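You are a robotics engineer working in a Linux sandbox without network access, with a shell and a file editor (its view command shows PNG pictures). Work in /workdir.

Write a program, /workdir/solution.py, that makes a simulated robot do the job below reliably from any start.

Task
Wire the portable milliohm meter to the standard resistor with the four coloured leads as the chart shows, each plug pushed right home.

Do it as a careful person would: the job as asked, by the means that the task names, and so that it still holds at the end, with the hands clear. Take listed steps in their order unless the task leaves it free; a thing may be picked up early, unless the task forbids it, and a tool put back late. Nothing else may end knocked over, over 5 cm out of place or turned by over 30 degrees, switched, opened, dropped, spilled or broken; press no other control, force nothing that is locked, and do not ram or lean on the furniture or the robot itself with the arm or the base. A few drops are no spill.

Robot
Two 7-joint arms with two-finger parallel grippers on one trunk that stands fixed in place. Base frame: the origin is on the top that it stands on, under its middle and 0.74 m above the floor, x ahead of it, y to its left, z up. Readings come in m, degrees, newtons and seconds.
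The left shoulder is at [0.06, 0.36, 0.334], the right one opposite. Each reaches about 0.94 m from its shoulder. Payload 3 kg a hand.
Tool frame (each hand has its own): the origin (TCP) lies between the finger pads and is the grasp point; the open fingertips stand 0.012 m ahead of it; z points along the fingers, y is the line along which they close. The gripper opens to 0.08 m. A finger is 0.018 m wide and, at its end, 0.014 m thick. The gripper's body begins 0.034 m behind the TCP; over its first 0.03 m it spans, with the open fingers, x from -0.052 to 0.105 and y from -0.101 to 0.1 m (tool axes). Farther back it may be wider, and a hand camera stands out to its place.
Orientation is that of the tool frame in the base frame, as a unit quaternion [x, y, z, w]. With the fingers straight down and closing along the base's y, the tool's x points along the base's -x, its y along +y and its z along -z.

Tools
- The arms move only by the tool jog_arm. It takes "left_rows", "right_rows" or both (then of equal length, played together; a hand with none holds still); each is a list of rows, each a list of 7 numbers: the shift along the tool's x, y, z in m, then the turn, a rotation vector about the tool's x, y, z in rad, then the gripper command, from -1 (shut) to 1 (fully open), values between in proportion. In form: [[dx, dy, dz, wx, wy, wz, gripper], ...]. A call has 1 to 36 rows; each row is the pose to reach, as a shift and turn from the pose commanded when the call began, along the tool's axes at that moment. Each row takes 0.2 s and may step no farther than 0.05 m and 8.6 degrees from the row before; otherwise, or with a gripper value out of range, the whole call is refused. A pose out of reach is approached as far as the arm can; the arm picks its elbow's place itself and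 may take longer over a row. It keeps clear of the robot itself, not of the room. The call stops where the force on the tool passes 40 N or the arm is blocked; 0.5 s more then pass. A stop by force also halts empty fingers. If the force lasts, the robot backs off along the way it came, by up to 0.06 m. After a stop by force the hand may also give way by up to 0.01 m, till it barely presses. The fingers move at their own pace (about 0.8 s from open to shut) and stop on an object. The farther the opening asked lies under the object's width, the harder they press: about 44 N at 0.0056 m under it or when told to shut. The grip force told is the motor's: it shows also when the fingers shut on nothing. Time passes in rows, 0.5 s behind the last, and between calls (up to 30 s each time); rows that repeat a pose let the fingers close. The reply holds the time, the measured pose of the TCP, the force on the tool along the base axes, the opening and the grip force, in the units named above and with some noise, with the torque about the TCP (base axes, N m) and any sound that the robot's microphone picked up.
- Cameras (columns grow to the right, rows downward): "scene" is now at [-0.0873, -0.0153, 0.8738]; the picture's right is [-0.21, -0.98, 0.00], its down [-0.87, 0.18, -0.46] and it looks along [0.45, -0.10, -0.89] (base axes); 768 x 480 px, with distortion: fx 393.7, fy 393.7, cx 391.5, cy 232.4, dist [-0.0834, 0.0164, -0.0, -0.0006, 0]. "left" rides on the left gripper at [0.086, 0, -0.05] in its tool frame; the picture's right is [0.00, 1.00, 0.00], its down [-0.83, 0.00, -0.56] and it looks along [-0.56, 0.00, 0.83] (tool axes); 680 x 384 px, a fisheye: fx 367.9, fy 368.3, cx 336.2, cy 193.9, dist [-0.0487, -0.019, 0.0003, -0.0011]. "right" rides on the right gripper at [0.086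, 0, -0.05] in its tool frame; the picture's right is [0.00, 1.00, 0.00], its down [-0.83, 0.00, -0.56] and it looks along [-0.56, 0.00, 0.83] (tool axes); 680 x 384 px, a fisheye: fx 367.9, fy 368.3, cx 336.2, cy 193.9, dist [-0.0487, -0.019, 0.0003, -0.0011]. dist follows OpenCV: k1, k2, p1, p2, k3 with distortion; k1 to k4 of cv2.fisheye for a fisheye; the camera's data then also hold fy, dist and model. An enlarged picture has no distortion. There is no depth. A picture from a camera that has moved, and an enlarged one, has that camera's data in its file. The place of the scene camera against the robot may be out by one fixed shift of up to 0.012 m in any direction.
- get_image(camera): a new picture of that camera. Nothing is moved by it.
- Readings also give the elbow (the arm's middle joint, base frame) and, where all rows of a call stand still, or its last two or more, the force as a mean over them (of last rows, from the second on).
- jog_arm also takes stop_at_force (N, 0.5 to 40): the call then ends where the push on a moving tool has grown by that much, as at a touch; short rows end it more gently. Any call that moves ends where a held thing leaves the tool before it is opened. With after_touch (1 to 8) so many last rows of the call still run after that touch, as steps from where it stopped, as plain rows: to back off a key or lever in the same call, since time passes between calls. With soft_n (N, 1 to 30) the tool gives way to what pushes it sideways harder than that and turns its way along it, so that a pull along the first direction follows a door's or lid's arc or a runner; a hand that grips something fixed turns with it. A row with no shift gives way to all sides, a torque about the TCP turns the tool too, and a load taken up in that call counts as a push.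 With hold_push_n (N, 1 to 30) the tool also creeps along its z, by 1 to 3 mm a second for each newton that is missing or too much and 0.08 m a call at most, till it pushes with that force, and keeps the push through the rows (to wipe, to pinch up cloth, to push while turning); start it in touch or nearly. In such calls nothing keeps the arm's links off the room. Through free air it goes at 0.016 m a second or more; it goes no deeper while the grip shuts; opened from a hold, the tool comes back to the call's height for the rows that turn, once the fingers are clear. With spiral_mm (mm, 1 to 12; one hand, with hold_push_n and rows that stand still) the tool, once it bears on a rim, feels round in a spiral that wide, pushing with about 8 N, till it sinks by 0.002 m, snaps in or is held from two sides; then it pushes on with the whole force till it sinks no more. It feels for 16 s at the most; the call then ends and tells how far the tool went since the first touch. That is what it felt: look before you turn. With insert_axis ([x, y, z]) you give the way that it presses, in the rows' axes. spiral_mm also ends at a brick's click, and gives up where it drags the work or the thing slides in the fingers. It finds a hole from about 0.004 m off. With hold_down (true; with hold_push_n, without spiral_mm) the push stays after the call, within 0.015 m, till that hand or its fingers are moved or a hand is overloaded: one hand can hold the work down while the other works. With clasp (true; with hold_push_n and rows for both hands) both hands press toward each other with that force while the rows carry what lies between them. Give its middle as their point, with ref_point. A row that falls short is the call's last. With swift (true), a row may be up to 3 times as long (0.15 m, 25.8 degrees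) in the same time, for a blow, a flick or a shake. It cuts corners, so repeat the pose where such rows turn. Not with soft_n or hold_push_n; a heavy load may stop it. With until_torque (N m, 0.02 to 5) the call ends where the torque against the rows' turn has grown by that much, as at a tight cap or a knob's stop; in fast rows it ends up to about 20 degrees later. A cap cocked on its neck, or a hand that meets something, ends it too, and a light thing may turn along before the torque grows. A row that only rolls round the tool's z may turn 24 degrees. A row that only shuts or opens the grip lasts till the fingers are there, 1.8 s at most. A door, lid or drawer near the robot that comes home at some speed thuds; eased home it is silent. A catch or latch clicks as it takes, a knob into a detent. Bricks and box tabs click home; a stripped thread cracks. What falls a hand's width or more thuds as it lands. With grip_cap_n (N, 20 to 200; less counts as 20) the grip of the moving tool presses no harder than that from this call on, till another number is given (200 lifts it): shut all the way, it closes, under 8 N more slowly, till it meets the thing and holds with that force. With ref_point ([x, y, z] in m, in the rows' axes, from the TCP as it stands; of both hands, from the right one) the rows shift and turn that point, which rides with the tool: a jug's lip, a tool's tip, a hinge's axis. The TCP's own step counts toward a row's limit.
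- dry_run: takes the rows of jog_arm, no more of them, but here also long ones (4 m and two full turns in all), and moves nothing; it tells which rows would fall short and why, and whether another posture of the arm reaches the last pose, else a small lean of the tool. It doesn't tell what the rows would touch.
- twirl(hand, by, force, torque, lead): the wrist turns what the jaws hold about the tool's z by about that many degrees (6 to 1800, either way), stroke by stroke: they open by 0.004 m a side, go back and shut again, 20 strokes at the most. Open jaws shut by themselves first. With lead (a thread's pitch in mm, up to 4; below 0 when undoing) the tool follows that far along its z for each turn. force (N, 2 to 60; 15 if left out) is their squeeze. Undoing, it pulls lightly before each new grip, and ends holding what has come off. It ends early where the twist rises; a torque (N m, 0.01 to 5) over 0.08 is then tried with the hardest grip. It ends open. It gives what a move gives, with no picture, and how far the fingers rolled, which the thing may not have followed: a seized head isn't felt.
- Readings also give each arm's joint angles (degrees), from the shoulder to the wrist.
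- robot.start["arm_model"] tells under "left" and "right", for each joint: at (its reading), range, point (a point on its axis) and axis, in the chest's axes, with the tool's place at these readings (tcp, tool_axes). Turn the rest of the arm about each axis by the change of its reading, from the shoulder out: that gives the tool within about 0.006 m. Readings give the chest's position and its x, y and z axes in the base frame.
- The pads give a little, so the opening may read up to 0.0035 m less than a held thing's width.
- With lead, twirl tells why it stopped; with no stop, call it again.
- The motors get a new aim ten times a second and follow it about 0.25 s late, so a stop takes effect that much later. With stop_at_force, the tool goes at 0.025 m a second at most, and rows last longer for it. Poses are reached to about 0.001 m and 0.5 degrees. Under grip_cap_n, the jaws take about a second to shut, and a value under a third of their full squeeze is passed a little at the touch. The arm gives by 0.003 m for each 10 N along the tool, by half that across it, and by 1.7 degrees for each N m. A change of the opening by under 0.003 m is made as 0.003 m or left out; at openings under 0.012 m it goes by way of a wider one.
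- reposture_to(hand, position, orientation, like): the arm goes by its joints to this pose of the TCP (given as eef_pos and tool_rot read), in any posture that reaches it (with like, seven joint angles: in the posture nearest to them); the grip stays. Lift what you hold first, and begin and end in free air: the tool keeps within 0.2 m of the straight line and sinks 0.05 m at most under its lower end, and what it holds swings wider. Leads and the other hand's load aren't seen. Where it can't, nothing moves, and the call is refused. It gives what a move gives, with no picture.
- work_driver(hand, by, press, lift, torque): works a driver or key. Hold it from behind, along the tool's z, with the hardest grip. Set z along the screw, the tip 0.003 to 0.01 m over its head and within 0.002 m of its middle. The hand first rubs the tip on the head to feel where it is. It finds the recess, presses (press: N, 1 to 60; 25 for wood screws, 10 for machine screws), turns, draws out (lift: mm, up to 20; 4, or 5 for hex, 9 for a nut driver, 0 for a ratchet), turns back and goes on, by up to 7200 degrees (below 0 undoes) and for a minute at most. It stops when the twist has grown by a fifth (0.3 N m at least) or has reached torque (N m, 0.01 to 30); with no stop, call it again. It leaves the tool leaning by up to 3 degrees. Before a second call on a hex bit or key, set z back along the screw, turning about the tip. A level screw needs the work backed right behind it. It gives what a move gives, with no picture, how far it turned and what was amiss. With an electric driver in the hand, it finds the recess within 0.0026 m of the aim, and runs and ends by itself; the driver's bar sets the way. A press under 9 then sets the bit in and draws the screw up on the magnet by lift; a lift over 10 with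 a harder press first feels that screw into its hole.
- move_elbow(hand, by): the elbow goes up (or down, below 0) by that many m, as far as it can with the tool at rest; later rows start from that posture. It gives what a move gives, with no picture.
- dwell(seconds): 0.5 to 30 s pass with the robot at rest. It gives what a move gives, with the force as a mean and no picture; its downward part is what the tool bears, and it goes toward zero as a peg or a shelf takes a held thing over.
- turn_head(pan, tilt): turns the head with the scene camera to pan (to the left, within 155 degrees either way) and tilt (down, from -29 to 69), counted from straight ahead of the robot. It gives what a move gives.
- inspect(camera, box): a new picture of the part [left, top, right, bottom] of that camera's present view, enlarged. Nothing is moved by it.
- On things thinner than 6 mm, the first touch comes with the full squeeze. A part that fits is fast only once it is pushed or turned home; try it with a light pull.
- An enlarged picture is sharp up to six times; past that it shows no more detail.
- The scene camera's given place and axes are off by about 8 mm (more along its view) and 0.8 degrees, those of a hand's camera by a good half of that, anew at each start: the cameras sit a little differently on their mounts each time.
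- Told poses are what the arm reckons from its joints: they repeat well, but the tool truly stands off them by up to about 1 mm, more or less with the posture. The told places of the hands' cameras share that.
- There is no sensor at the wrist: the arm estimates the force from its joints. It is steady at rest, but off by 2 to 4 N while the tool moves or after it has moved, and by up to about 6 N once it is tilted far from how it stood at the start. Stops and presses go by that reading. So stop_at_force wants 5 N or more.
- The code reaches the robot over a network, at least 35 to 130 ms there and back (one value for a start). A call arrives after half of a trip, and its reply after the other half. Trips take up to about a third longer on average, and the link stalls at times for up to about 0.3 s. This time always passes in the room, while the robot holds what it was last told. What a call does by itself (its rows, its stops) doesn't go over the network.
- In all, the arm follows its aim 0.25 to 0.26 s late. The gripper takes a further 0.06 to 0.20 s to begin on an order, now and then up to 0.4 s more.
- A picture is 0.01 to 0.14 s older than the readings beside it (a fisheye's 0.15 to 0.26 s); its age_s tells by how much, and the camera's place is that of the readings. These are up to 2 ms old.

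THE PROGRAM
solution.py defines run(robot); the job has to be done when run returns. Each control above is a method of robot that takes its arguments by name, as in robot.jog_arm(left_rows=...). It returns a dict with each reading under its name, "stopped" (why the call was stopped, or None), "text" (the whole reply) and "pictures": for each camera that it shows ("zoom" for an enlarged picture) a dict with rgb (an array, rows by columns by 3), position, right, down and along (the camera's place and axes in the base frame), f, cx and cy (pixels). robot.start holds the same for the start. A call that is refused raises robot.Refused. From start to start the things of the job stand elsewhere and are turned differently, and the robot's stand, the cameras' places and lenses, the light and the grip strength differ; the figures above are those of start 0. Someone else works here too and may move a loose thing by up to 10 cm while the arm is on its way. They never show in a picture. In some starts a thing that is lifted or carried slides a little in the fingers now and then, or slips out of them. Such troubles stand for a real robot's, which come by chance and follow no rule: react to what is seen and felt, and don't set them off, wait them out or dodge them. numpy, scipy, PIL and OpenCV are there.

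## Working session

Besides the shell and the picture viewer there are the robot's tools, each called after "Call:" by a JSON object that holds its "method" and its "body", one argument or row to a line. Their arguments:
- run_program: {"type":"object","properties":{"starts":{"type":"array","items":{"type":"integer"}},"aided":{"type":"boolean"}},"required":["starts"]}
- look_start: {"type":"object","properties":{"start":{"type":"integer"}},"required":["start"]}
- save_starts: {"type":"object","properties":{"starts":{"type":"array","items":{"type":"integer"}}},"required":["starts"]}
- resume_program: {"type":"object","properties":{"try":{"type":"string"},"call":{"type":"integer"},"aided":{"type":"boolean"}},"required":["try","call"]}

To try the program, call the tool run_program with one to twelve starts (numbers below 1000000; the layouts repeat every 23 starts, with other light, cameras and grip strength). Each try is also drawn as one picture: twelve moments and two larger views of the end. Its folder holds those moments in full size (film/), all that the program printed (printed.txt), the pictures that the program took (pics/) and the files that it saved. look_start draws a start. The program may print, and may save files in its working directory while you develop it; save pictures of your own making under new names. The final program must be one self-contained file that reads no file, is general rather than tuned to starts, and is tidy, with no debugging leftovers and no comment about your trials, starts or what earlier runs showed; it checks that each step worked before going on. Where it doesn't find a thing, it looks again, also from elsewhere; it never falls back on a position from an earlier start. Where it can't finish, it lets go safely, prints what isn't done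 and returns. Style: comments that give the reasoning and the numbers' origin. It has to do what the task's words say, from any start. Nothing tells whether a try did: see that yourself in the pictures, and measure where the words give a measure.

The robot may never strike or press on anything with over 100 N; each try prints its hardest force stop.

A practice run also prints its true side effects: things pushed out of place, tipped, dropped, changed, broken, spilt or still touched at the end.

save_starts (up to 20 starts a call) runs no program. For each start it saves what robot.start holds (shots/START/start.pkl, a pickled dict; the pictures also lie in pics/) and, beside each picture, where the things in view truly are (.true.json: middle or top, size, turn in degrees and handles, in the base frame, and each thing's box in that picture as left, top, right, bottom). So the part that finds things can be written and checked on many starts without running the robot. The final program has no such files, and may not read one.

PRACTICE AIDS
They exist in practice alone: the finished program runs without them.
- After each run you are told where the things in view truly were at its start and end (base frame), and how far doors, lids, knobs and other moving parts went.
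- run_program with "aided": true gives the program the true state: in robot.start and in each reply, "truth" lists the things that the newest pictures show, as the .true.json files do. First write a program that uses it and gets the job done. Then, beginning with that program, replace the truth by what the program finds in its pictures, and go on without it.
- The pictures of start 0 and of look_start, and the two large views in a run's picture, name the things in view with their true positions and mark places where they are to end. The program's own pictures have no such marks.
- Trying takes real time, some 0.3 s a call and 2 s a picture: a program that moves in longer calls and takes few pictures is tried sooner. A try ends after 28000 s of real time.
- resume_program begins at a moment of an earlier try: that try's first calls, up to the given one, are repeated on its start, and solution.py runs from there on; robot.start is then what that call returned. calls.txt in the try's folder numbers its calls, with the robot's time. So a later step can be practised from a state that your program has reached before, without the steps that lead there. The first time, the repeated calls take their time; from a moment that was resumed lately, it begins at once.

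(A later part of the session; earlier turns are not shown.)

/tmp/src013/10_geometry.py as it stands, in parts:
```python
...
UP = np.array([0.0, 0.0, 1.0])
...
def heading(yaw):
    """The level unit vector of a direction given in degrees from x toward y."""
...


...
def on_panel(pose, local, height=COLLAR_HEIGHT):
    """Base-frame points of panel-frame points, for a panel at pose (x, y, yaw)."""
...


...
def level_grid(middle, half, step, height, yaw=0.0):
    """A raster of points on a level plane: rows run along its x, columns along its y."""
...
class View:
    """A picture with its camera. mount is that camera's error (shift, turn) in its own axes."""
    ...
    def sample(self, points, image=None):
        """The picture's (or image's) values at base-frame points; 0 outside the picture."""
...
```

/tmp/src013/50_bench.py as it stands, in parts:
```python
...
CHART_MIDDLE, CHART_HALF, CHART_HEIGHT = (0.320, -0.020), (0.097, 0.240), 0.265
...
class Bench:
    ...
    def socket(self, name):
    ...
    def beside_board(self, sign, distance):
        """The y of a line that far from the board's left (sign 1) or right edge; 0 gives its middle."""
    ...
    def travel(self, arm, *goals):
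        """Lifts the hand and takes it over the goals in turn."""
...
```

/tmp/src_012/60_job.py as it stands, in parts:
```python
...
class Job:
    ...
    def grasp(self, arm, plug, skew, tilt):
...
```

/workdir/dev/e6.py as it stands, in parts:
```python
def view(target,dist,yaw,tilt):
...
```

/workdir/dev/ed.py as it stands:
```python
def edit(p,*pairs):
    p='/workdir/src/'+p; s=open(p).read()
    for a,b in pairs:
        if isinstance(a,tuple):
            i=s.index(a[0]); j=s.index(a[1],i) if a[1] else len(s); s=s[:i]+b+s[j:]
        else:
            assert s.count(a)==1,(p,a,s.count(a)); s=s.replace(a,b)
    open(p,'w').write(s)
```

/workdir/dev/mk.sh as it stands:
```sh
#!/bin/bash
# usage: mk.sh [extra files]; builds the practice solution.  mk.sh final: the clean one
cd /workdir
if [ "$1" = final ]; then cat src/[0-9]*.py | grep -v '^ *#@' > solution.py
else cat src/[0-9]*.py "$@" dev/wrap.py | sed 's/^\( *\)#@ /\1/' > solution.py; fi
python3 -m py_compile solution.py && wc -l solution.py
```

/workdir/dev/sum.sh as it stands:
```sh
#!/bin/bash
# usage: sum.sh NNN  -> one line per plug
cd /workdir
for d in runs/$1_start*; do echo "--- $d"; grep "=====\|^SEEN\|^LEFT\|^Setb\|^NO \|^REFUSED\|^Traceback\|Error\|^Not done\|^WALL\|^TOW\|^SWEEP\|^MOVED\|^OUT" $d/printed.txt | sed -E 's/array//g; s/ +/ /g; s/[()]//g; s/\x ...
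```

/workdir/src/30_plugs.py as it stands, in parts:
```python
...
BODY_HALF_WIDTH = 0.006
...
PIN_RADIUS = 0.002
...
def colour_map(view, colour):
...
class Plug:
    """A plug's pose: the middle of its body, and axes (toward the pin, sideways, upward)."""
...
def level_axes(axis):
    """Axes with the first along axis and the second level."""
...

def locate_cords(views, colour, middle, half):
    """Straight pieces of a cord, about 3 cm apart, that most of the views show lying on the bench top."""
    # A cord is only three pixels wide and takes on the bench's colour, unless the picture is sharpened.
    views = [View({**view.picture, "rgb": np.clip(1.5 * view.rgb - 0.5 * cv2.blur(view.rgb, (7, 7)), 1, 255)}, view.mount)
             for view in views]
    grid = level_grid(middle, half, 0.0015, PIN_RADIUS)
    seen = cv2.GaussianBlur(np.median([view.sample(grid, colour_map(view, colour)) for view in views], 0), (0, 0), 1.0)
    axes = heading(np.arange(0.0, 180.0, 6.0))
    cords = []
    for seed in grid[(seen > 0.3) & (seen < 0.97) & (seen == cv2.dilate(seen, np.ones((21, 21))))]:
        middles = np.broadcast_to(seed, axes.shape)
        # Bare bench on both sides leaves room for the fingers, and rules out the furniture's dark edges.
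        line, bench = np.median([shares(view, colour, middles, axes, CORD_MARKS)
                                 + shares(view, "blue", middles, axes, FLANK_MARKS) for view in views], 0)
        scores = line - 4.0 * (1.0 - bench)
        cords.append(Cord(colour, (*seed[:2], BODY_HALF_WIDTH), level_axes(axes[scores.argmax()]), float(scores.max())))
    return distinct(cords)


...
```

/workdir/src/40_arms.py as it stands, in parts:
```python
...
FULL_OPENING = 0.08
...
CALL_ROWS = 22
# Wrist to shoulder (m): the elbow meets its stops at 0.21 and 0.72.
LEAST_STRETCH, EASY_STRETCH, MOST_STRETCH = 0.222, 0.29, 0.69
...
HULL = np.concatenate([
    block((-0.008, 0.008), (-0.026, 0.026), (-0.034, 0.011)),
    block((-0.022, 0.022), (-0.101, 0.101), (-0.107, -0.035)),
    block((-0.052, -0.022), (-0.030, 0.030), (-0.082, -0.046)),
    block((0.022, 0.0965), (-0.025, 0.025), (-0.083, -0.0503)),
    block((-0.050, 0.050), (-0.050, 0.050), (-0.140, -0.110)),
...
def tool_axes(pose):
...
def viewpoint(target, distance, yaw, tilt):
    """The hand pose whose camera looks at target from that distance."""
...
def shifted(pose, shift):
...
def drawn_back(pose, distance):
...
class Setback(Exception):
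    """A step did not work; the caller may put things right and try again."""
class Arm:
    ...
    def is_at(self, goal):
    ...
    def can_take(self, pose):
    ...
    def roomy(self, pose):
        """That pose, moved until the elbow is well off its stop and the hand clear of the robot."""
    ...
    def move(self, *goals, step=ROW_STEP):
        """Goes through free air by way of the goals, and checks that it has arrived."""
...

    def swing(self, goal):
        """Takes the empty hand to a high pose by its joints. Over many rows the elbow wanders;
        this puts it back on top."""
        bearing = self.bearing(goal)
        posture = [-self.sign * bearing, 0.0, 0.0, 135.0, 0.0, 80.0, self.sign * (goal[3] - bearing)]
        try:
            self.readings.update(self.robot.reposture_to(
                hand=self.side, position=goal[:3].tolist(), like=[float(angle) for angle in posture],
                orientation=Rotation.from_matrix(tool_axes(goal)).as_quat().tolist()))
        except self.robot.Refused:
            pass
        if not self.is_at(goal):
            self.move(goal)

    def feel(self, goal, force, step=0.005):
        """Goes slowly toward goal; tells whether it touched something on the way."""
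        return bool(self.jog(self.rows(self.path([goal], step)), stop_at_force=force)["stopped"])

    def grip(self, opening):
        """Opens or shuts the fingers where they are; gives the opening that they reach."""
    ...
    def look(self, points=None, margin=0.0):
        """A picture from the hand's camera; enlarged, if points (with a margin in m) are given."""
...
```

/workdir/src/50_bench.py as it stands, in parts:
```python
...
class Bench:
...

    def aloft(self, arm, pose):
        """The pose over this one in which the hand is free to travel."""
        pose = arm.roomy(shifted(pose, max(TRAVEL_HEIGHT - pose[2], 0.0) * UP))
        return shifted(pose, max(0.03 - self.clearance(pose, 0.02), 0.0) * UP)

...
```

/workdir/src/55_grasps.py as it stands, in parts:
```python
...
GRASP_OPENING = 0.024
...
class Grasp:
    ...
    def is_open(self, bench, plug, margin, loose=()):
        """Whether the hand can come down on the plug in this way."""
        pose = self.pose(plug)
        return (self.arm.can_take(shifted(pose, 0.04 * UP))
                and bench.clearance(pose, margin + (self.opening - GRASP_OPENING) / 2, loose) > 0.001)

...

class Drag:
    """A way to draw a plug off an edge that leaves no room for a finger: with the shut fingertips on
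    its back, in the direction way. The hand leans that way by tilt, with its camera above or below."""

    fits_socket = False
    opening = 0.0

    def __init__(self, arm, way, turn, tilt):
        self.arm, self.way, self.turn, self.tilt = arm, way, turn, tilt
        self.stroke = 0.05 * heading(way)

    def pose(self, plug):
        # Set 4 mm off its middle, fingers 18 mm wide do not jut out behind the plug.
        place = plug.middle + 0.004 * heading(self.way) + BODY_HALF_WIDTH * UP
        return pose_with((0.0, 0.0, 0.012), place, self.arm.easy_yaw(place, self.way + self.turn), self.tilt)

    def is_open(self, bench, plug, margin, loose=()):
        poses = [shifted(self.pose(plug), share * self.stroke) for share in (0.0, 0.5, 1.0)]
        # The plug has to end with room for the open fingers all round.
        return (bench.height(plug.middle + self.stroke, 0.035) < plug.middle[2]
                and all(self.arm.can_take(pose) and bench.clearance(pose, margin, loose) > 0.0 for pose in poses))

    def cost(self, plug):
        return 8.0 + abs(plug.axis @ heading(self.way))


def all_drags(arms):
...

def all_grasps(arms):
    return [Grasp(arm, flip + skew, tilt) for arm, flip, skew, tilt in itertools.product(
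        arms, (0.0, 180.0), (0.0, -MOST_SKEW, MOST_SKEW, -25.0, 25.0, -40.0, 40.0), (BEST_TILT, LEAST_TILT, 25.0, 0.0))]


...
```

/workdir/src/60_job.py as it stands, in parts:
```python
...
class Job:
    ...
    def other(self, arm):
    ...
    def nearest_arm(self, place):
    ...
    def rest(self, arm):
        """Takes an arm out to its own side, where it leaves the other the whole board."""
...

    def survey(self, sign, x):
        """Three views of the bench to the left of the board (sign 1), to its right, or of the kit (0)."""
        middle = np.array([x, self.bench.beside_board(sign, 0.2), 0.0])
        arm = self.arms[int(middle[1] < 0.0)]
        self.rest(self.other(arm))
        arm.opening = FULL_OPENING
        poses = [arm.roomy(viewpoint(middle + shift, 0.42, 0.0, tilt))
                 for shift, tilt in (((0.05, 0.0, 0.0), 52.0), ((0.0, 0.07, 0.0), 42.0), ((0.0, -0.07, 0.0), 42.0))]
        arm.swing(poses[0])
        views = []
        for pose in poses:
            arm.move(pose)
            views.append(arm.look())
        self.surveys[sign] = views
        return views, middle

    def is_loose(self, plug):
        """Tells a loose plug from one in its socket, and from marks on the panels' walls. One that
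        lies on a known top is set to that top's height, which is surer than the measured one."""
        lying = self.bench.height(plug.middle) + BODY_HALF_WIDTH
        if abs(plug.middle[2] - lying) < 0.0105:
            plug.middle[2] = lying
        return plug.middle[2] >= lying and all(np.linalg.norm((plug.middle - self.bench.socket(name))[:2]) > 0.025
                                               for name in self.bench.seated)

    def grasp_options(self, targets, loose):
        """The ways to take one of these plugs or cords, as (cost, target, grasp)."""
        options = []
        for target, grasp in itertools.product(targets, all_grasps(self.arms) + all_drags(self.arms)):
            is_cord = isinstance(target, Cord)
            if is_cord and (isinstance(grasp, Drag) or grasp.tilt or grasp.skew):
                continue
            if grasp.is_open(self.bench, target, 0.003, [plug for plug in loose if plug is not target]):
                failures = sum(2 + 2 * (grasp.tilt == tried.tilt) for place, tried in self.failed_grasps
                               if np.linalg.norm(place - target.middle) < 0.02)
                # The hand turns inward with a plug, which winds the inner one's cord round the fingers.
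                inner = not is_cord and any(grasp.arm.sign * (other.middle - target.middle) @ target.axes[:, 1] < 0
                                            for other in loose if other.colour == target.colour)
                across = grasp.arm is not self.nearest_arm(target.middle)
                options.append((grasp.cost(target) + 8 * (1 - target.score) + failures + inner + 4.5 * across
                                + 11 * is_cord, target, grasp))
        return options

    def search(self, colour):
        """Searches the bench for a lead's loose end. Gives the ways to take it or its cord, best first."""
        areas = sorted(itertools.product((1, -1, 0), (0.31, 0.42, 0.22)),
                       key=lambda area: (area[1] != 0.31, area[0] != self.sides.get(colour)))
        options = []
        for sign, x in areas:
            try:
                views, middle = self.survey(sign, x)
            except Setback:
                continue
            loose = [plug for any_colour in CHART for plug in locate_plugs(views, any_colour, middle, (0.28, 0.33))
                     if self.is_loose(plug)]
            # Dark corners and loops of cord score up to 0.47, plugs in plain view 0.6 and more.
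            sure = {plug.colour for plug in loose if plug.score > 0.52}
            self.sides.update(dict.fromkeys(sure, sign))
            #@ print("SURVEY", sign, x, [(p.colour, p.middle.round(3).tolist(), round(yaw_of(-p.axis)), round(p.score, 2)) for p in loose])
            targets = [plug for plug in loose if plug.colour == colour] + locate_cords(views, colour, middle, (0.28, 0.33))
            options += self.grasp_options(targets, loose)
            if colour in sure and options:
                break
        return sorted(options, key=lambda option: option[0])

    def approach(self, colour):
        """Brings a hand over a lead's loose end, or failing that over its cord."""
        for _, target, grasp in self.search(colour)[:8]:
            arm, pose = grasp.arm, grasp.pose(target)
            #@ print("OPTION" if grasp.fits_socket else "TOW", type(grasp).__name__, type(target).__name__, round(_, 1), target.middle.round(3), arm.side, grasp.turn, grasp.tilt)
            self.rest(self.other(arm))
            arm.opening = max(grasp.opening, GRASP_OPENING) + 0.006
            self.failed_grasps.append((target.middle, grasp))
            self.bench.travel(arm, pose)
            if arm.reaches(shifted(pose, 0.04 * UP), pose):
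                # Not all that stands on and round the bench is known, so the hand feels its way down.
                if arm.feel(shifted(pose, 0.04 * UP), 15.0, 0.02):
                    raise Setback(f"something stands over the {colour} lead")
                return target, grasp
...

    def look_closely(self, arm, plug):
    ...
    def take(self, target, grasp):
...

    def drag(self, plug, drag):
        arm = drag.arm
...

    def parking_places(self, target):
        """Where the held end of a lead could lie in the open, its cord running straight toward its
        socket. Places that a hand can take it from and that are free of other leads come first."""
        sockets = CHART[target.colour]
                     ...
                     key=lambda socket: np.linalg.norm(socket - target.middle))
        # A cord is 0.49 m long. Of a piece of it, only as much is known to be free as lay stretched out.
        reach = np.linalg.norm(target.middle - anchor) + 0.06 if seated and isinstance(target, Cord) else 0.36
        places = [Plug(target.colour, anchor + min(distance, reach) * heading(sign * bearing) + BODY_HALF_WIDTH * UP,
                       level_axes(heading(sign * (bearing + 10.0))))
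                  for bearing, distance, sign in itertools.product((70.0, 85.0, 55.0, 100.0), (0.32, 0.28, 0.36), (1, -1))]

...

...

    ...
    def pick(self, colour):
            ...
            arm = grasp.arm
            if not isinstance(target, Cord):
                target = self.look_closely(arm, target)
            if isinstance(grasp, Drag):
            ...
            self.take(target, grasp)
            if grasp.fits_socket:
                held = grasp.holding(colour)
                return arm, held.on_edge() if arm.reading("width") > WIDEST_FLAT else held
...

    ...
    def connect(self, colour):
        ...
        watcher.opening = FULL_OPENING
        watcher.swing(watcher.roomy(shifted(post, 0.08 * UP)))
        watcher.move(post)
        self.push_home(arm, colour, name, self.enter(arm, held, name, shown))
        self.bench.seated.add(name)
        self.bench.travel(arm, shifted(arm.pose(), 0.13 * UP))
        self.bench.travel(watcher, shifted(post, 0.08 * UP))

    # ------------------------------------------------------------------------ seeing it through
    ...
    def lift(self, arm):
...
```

View /tmp/m.png

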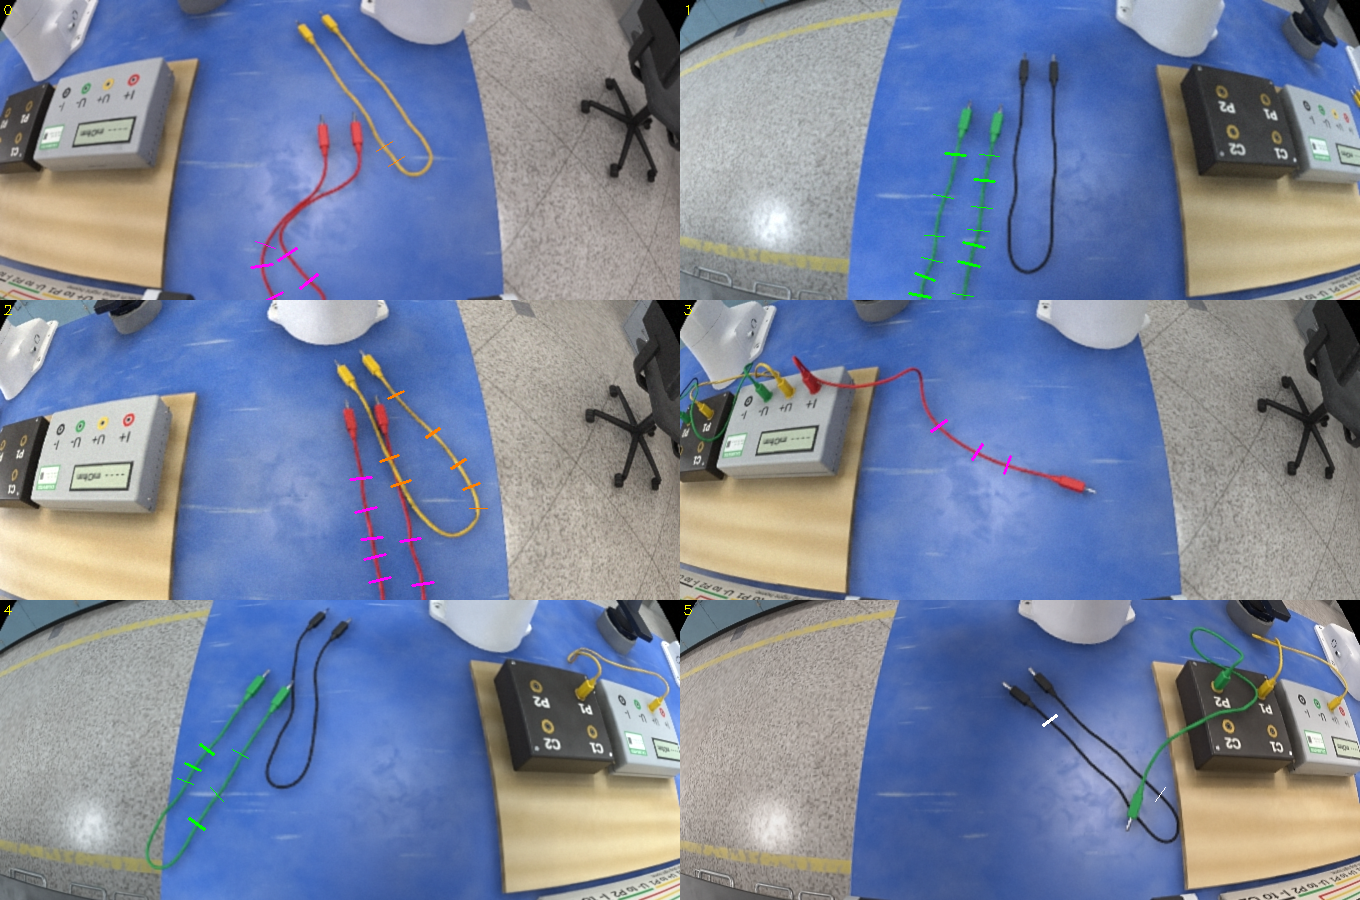

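```bash
cd /workdir/dev && python3 - <<'E'
from ed import edit
edit('30_plugs.py',
 (('    # A cord is only three pixels wide','    axes = heading(np.arange(0.0, 180.0, 6.0))'),'''    views = [vivid(view) for view in views]
    grid = level_grid(middle, half, 0.0015, PIN_RADIUS)
    # Blurred by 3 mm, a cord comes to about 0.5 and a plug's body to nearly 1.
    seen = cv2.GaussianBlur(np.median([view.sample(grid, colour_map(view, colour)) for view in views], 0), (0, 0), 2.0)
'''),
 ('(seen > 0.3) & (seen < 0.97)','(seen > 0.2) & (seen < 0.85)'),
 ('''def locate_cords(''','''def vivid(view):
    """The view with the colours of thin things raised: a cord three pixels wide takes on the bench's."""
    detail = view.rgb - cv2.medianBlur(view.rgb.astype(np.uint8), 11)
    rgb = np.clip(view.rgb + 0.6 * (detail - detail.mean(2, keepdims=True)), 1, 255)
    return View({**view.picture, "rgb": rgb}, view.mount)


def locate_cords('''))
edit('55_grasps.py',(('class Drag:','def all_grasps'),''),
 ('''        return (self.arm.can_take(shifted(pose, 0.04 * UP))
''','''        return (self.arm.can_take(shifted(pose, 0.04 * UP)) and bench.holds(pose)
'''))
edit('50_bench.py',
 ('''    def aloft(self''','''    def holds(self, pose):
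        """Whether the hand stays this side of the chart's back; machines stand behind the bench."""
        return np.max(pose[0] + HULL @ tool_axes(pose)[0]) < on_panel(self.kit, CHART_MIDDLE)[0] + CHART_HALF[0] + 0.05

    def aloft(self'''))
edit('40_arms.py',
 ('''# Wrist to shoulder (m)''','''# Within this distance of its shoulder, and this high, a swinging hand passes short of the chart.
SWING_RADIUS, SWING_HEIGHT = 0.50, 0.27
# Wrist to shoulder (m)'''),
 (('    def swing(self','    def feel(self'),'''    def drawn_in(self, pose):
        reach = max(np.hypot(*(part[:3] - self.base)[:2]) for part in (pose, drawn_back(pose, 0.207)))
        return self.roomy(shifted(pose, max(SWING_HEIGHT - pose[2], 0.0) * UP
                                  - max(reach - SWING_RADIUS, 0.0) * heading(self.bearing(pose))))

    def swing(self, goal):
        """Takes the empty hand from one high pose to another by its joints. Over many rows the elbow
        wanders; this puts it back on top. The hand goes in an arc, so it is drawn in for that."""
        if not self.is_at(self.drawn_in(self.pose())):
            self.move(self.drawn_in(self.pose()))
        near = self.drawn_in(goal)
        bearing = self.bearing(near)
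        posture = [-self.sign * bearing, 0.0, 0.0, 135.0, 0.0, 80.0, self.sign * (near[3] - bearing)]
        try:
            self.readings.update(self.robot.reposture_to(
                hand=self.side, position=near[:3].tolist(), like=[float(angle) for angle in posture],
                orientation=Rotation.from_matrix(tool_axes(near)).as_quat().tolist()))
        except self.robot.Refused:
            self.move(near)
        if self.readings["stopped"]:
            raise Setback(f"the {self.side} arm {self.readings['stopped']}")
        if not self.is_at(goal):
            self.move(goal)

'''))
edit('60_job.py',
 (('    def survey(self','    def is_loose'),'''    def survey(self, sign, x, turn):
        """Three views of the bench to the left of the board (sign 1), to its right, or of the kit (0).
        With the hand turned inward by 90 degrees, the pictures' long side runs along x."""
        middle = np.array([x, self.bench.beside_board(sign, 0.2), 0.0])
        arm = self.arms[int(middle[1] < 0.0)]
        yaw = -turn * arm.sign
        self.rest(self.other(arm))
        arm.opening = FULL_OPENING
        views = []
        for way, offset, tilt in ((0.0, 0.05, 52.0), (90.0, 0.07, 42.0), (-90.0, 0.07, 42.0)):
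            pose = arm.roomy(viewpoint(middle + offset * heading(yaw + way), 0.42, yaw, tilt))
            (arm.move if views else arm.swing)(pose)
            views.append(arm.look())
        self.surveys[sign] = views
        return views, middle

'''),
 ('all_grasps(self.arms) + all_drags(self.arms)','all_grasps(self.arms)'),
 ('(isinstance(grasp, Drag) or grasp.tilt or grasp.skew)','(grasp.tilt or grasp.skew)'),
 (('        areas = sorted(itertools.product((1, -1, 0)','            except Setback:'),'''        signs = sorted((1, -1, 0), key=lambda sign: sign != self.sides.get(colour))
        options = []
        for (x, turn), sign in itertools.product(((0.31, 0.0), (0.38, 90.0), (0.22, 0.0)), signs):
            try:
                views, middle = self.survey(sign, x, turn)
'''),
 ('max(grasp.opening, GRASP_OPENING) + 0.006','grasp.opening + 0.006'),
 (('    def drag(self','    def parking_places'),'''    def tow(self, cord, grasp):
        """Draws a plug that no finger gets beside into the open, by its cord. The cord is let fall
        from low down; laid down, it would coil round the fingers."""
        arm = grasp.arm
        self.take(cord, grasp)
        way = (self.bench.kit[0] + 0.08, self.bench.beside_board(self.nearest_arm(cord.middle).sign, 0.2)) - cord.middle[:2]
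        # Little slack is sure to be left toward a plug that is in its socket.
        pull = np.append(way * min(1.0, 0.08 / np.linalg.norm(way)), 0.12)
        arm.feel(shifted(arm.pose(), pull), 10.0, 0.02)
        arm.grip(2 * GRASP_OPENING)
        self.in_hand = None
        self.lift(arm)

'''),
 (('        # A cord is 0.49 m long. Of a piece','                       level_axes(heading(sign * (bearing'),'''        places = [Plug(target.colour, anchor + distance * heading(sign * bearing) + BODY_HALF_WIDTH * UP,
'''),
 ('''        """Where the held end of a lead could lie in the open, its cord running straight toward its
        socket.''','''        """Where a held plug could lie in the open, its cord (0.49 m) running straight toward its
        socket.'''),
 (('            if not isinstance(target, Cord):\n                target = self.look','            if grasp.fits_socket:\n                held'),'''            if isinstance(target, Cord):
                self.tow(target, grasp)
                continue
            self.take(self.look_closely(arm, target), grasp)
'''),
 ('''        watcher.swing(watcher.roomy(shifted(post, 0.08 * UP)))
        watcher.move(post)
''','''        watcher.swing(post)
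'''),
 ('''        self.bench.travel(arm, shifted(arm.pose(), 0.13 * UP))
        self.bench.travel(watcher, shifted(post, 0.08 * UP))
''','''        self.bench.travel(arm, shifted(arm.pose(), 0.14 * UP))
'''),
)
E
python3 t14.py
```

```text
(no output)
```

View /tmp/m.png

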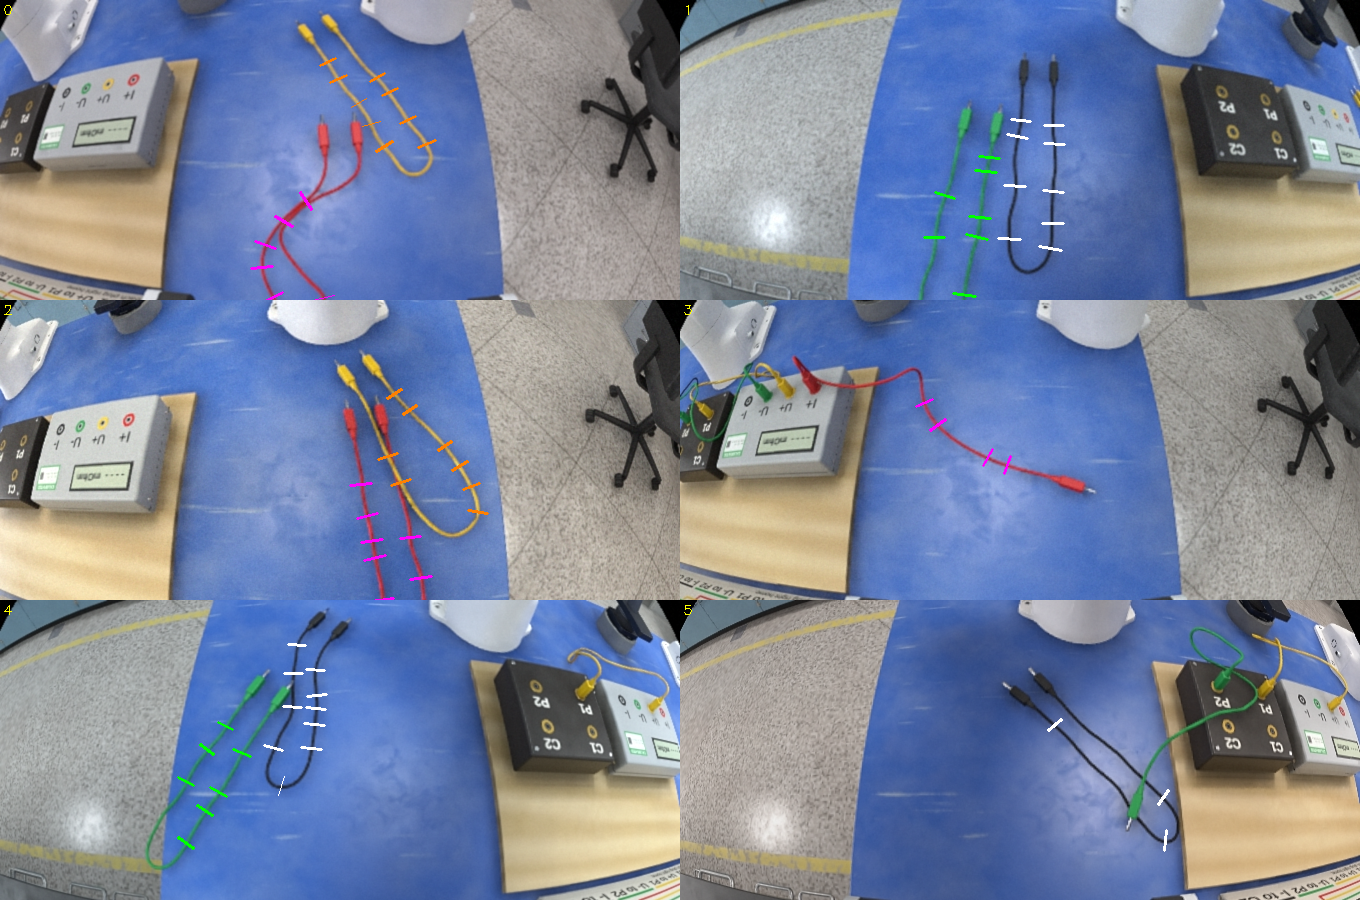

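```bash
cd /workdir/dev && python3 - <<'E'
from ed import edit
edit('60_job.py',
 (('    def grasp_options','    def search'),'''    def grasp_options(self, target, loose):
        """The ways to take a plug or a piece of cord, as (cost, target, grasp)."""
        others = [plug for plug in loose if plug is not target]
        to_ends = [plug.middle - target.middle for plug in others if plug.colour == target.colour]
        options = []
        for grasp in all_grasps(self.arms):
            if isinstance(target, Cord):
                if grasp.tilt or grasp.skew:
                    continue
                # A cord is the last resort, and is best taken near its plug.
                cost = 9 + 20 * min(map(np.linalg.norm, to_ends), default=0.2)
            else:
                # The hand turns inward with a plug, which winds the inner one's cord round the fingers.
                cost = any(grasp.arm.sign * way @ target.axes[:, 1] < 0 for way in to_ends)
            if grasp.is_open(self.bench, target, 0.003, others):
                cost += sum(2 + 2 * (grasp.tilt == tried.tilt) for place, tried in self.failed_grasps
                            if np.linalg.norm(place - target.middle) < 0.02)
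                cost += 4.5 * (grasp.arm is not self.nearest_arm(target.middle))
                options.append((cost + grasp.cost(target) + 8 * (1 - target.score), target, grasp))
        return options

'''),
 ('''            options += self.grasp_options(targets, loose)
''','''            options += [option for target in targets for option in self.grasp_options(target, loose)]
'''))
E
cd ..; sed -i 's/\\|^NO /\\|^GAP/' dev/sum.sh; sed -i 's/\\|^SWEEP/\\|leant/' dev/sum.sh; bash dev/mk.sh
```

```text
1441 solution.py
```

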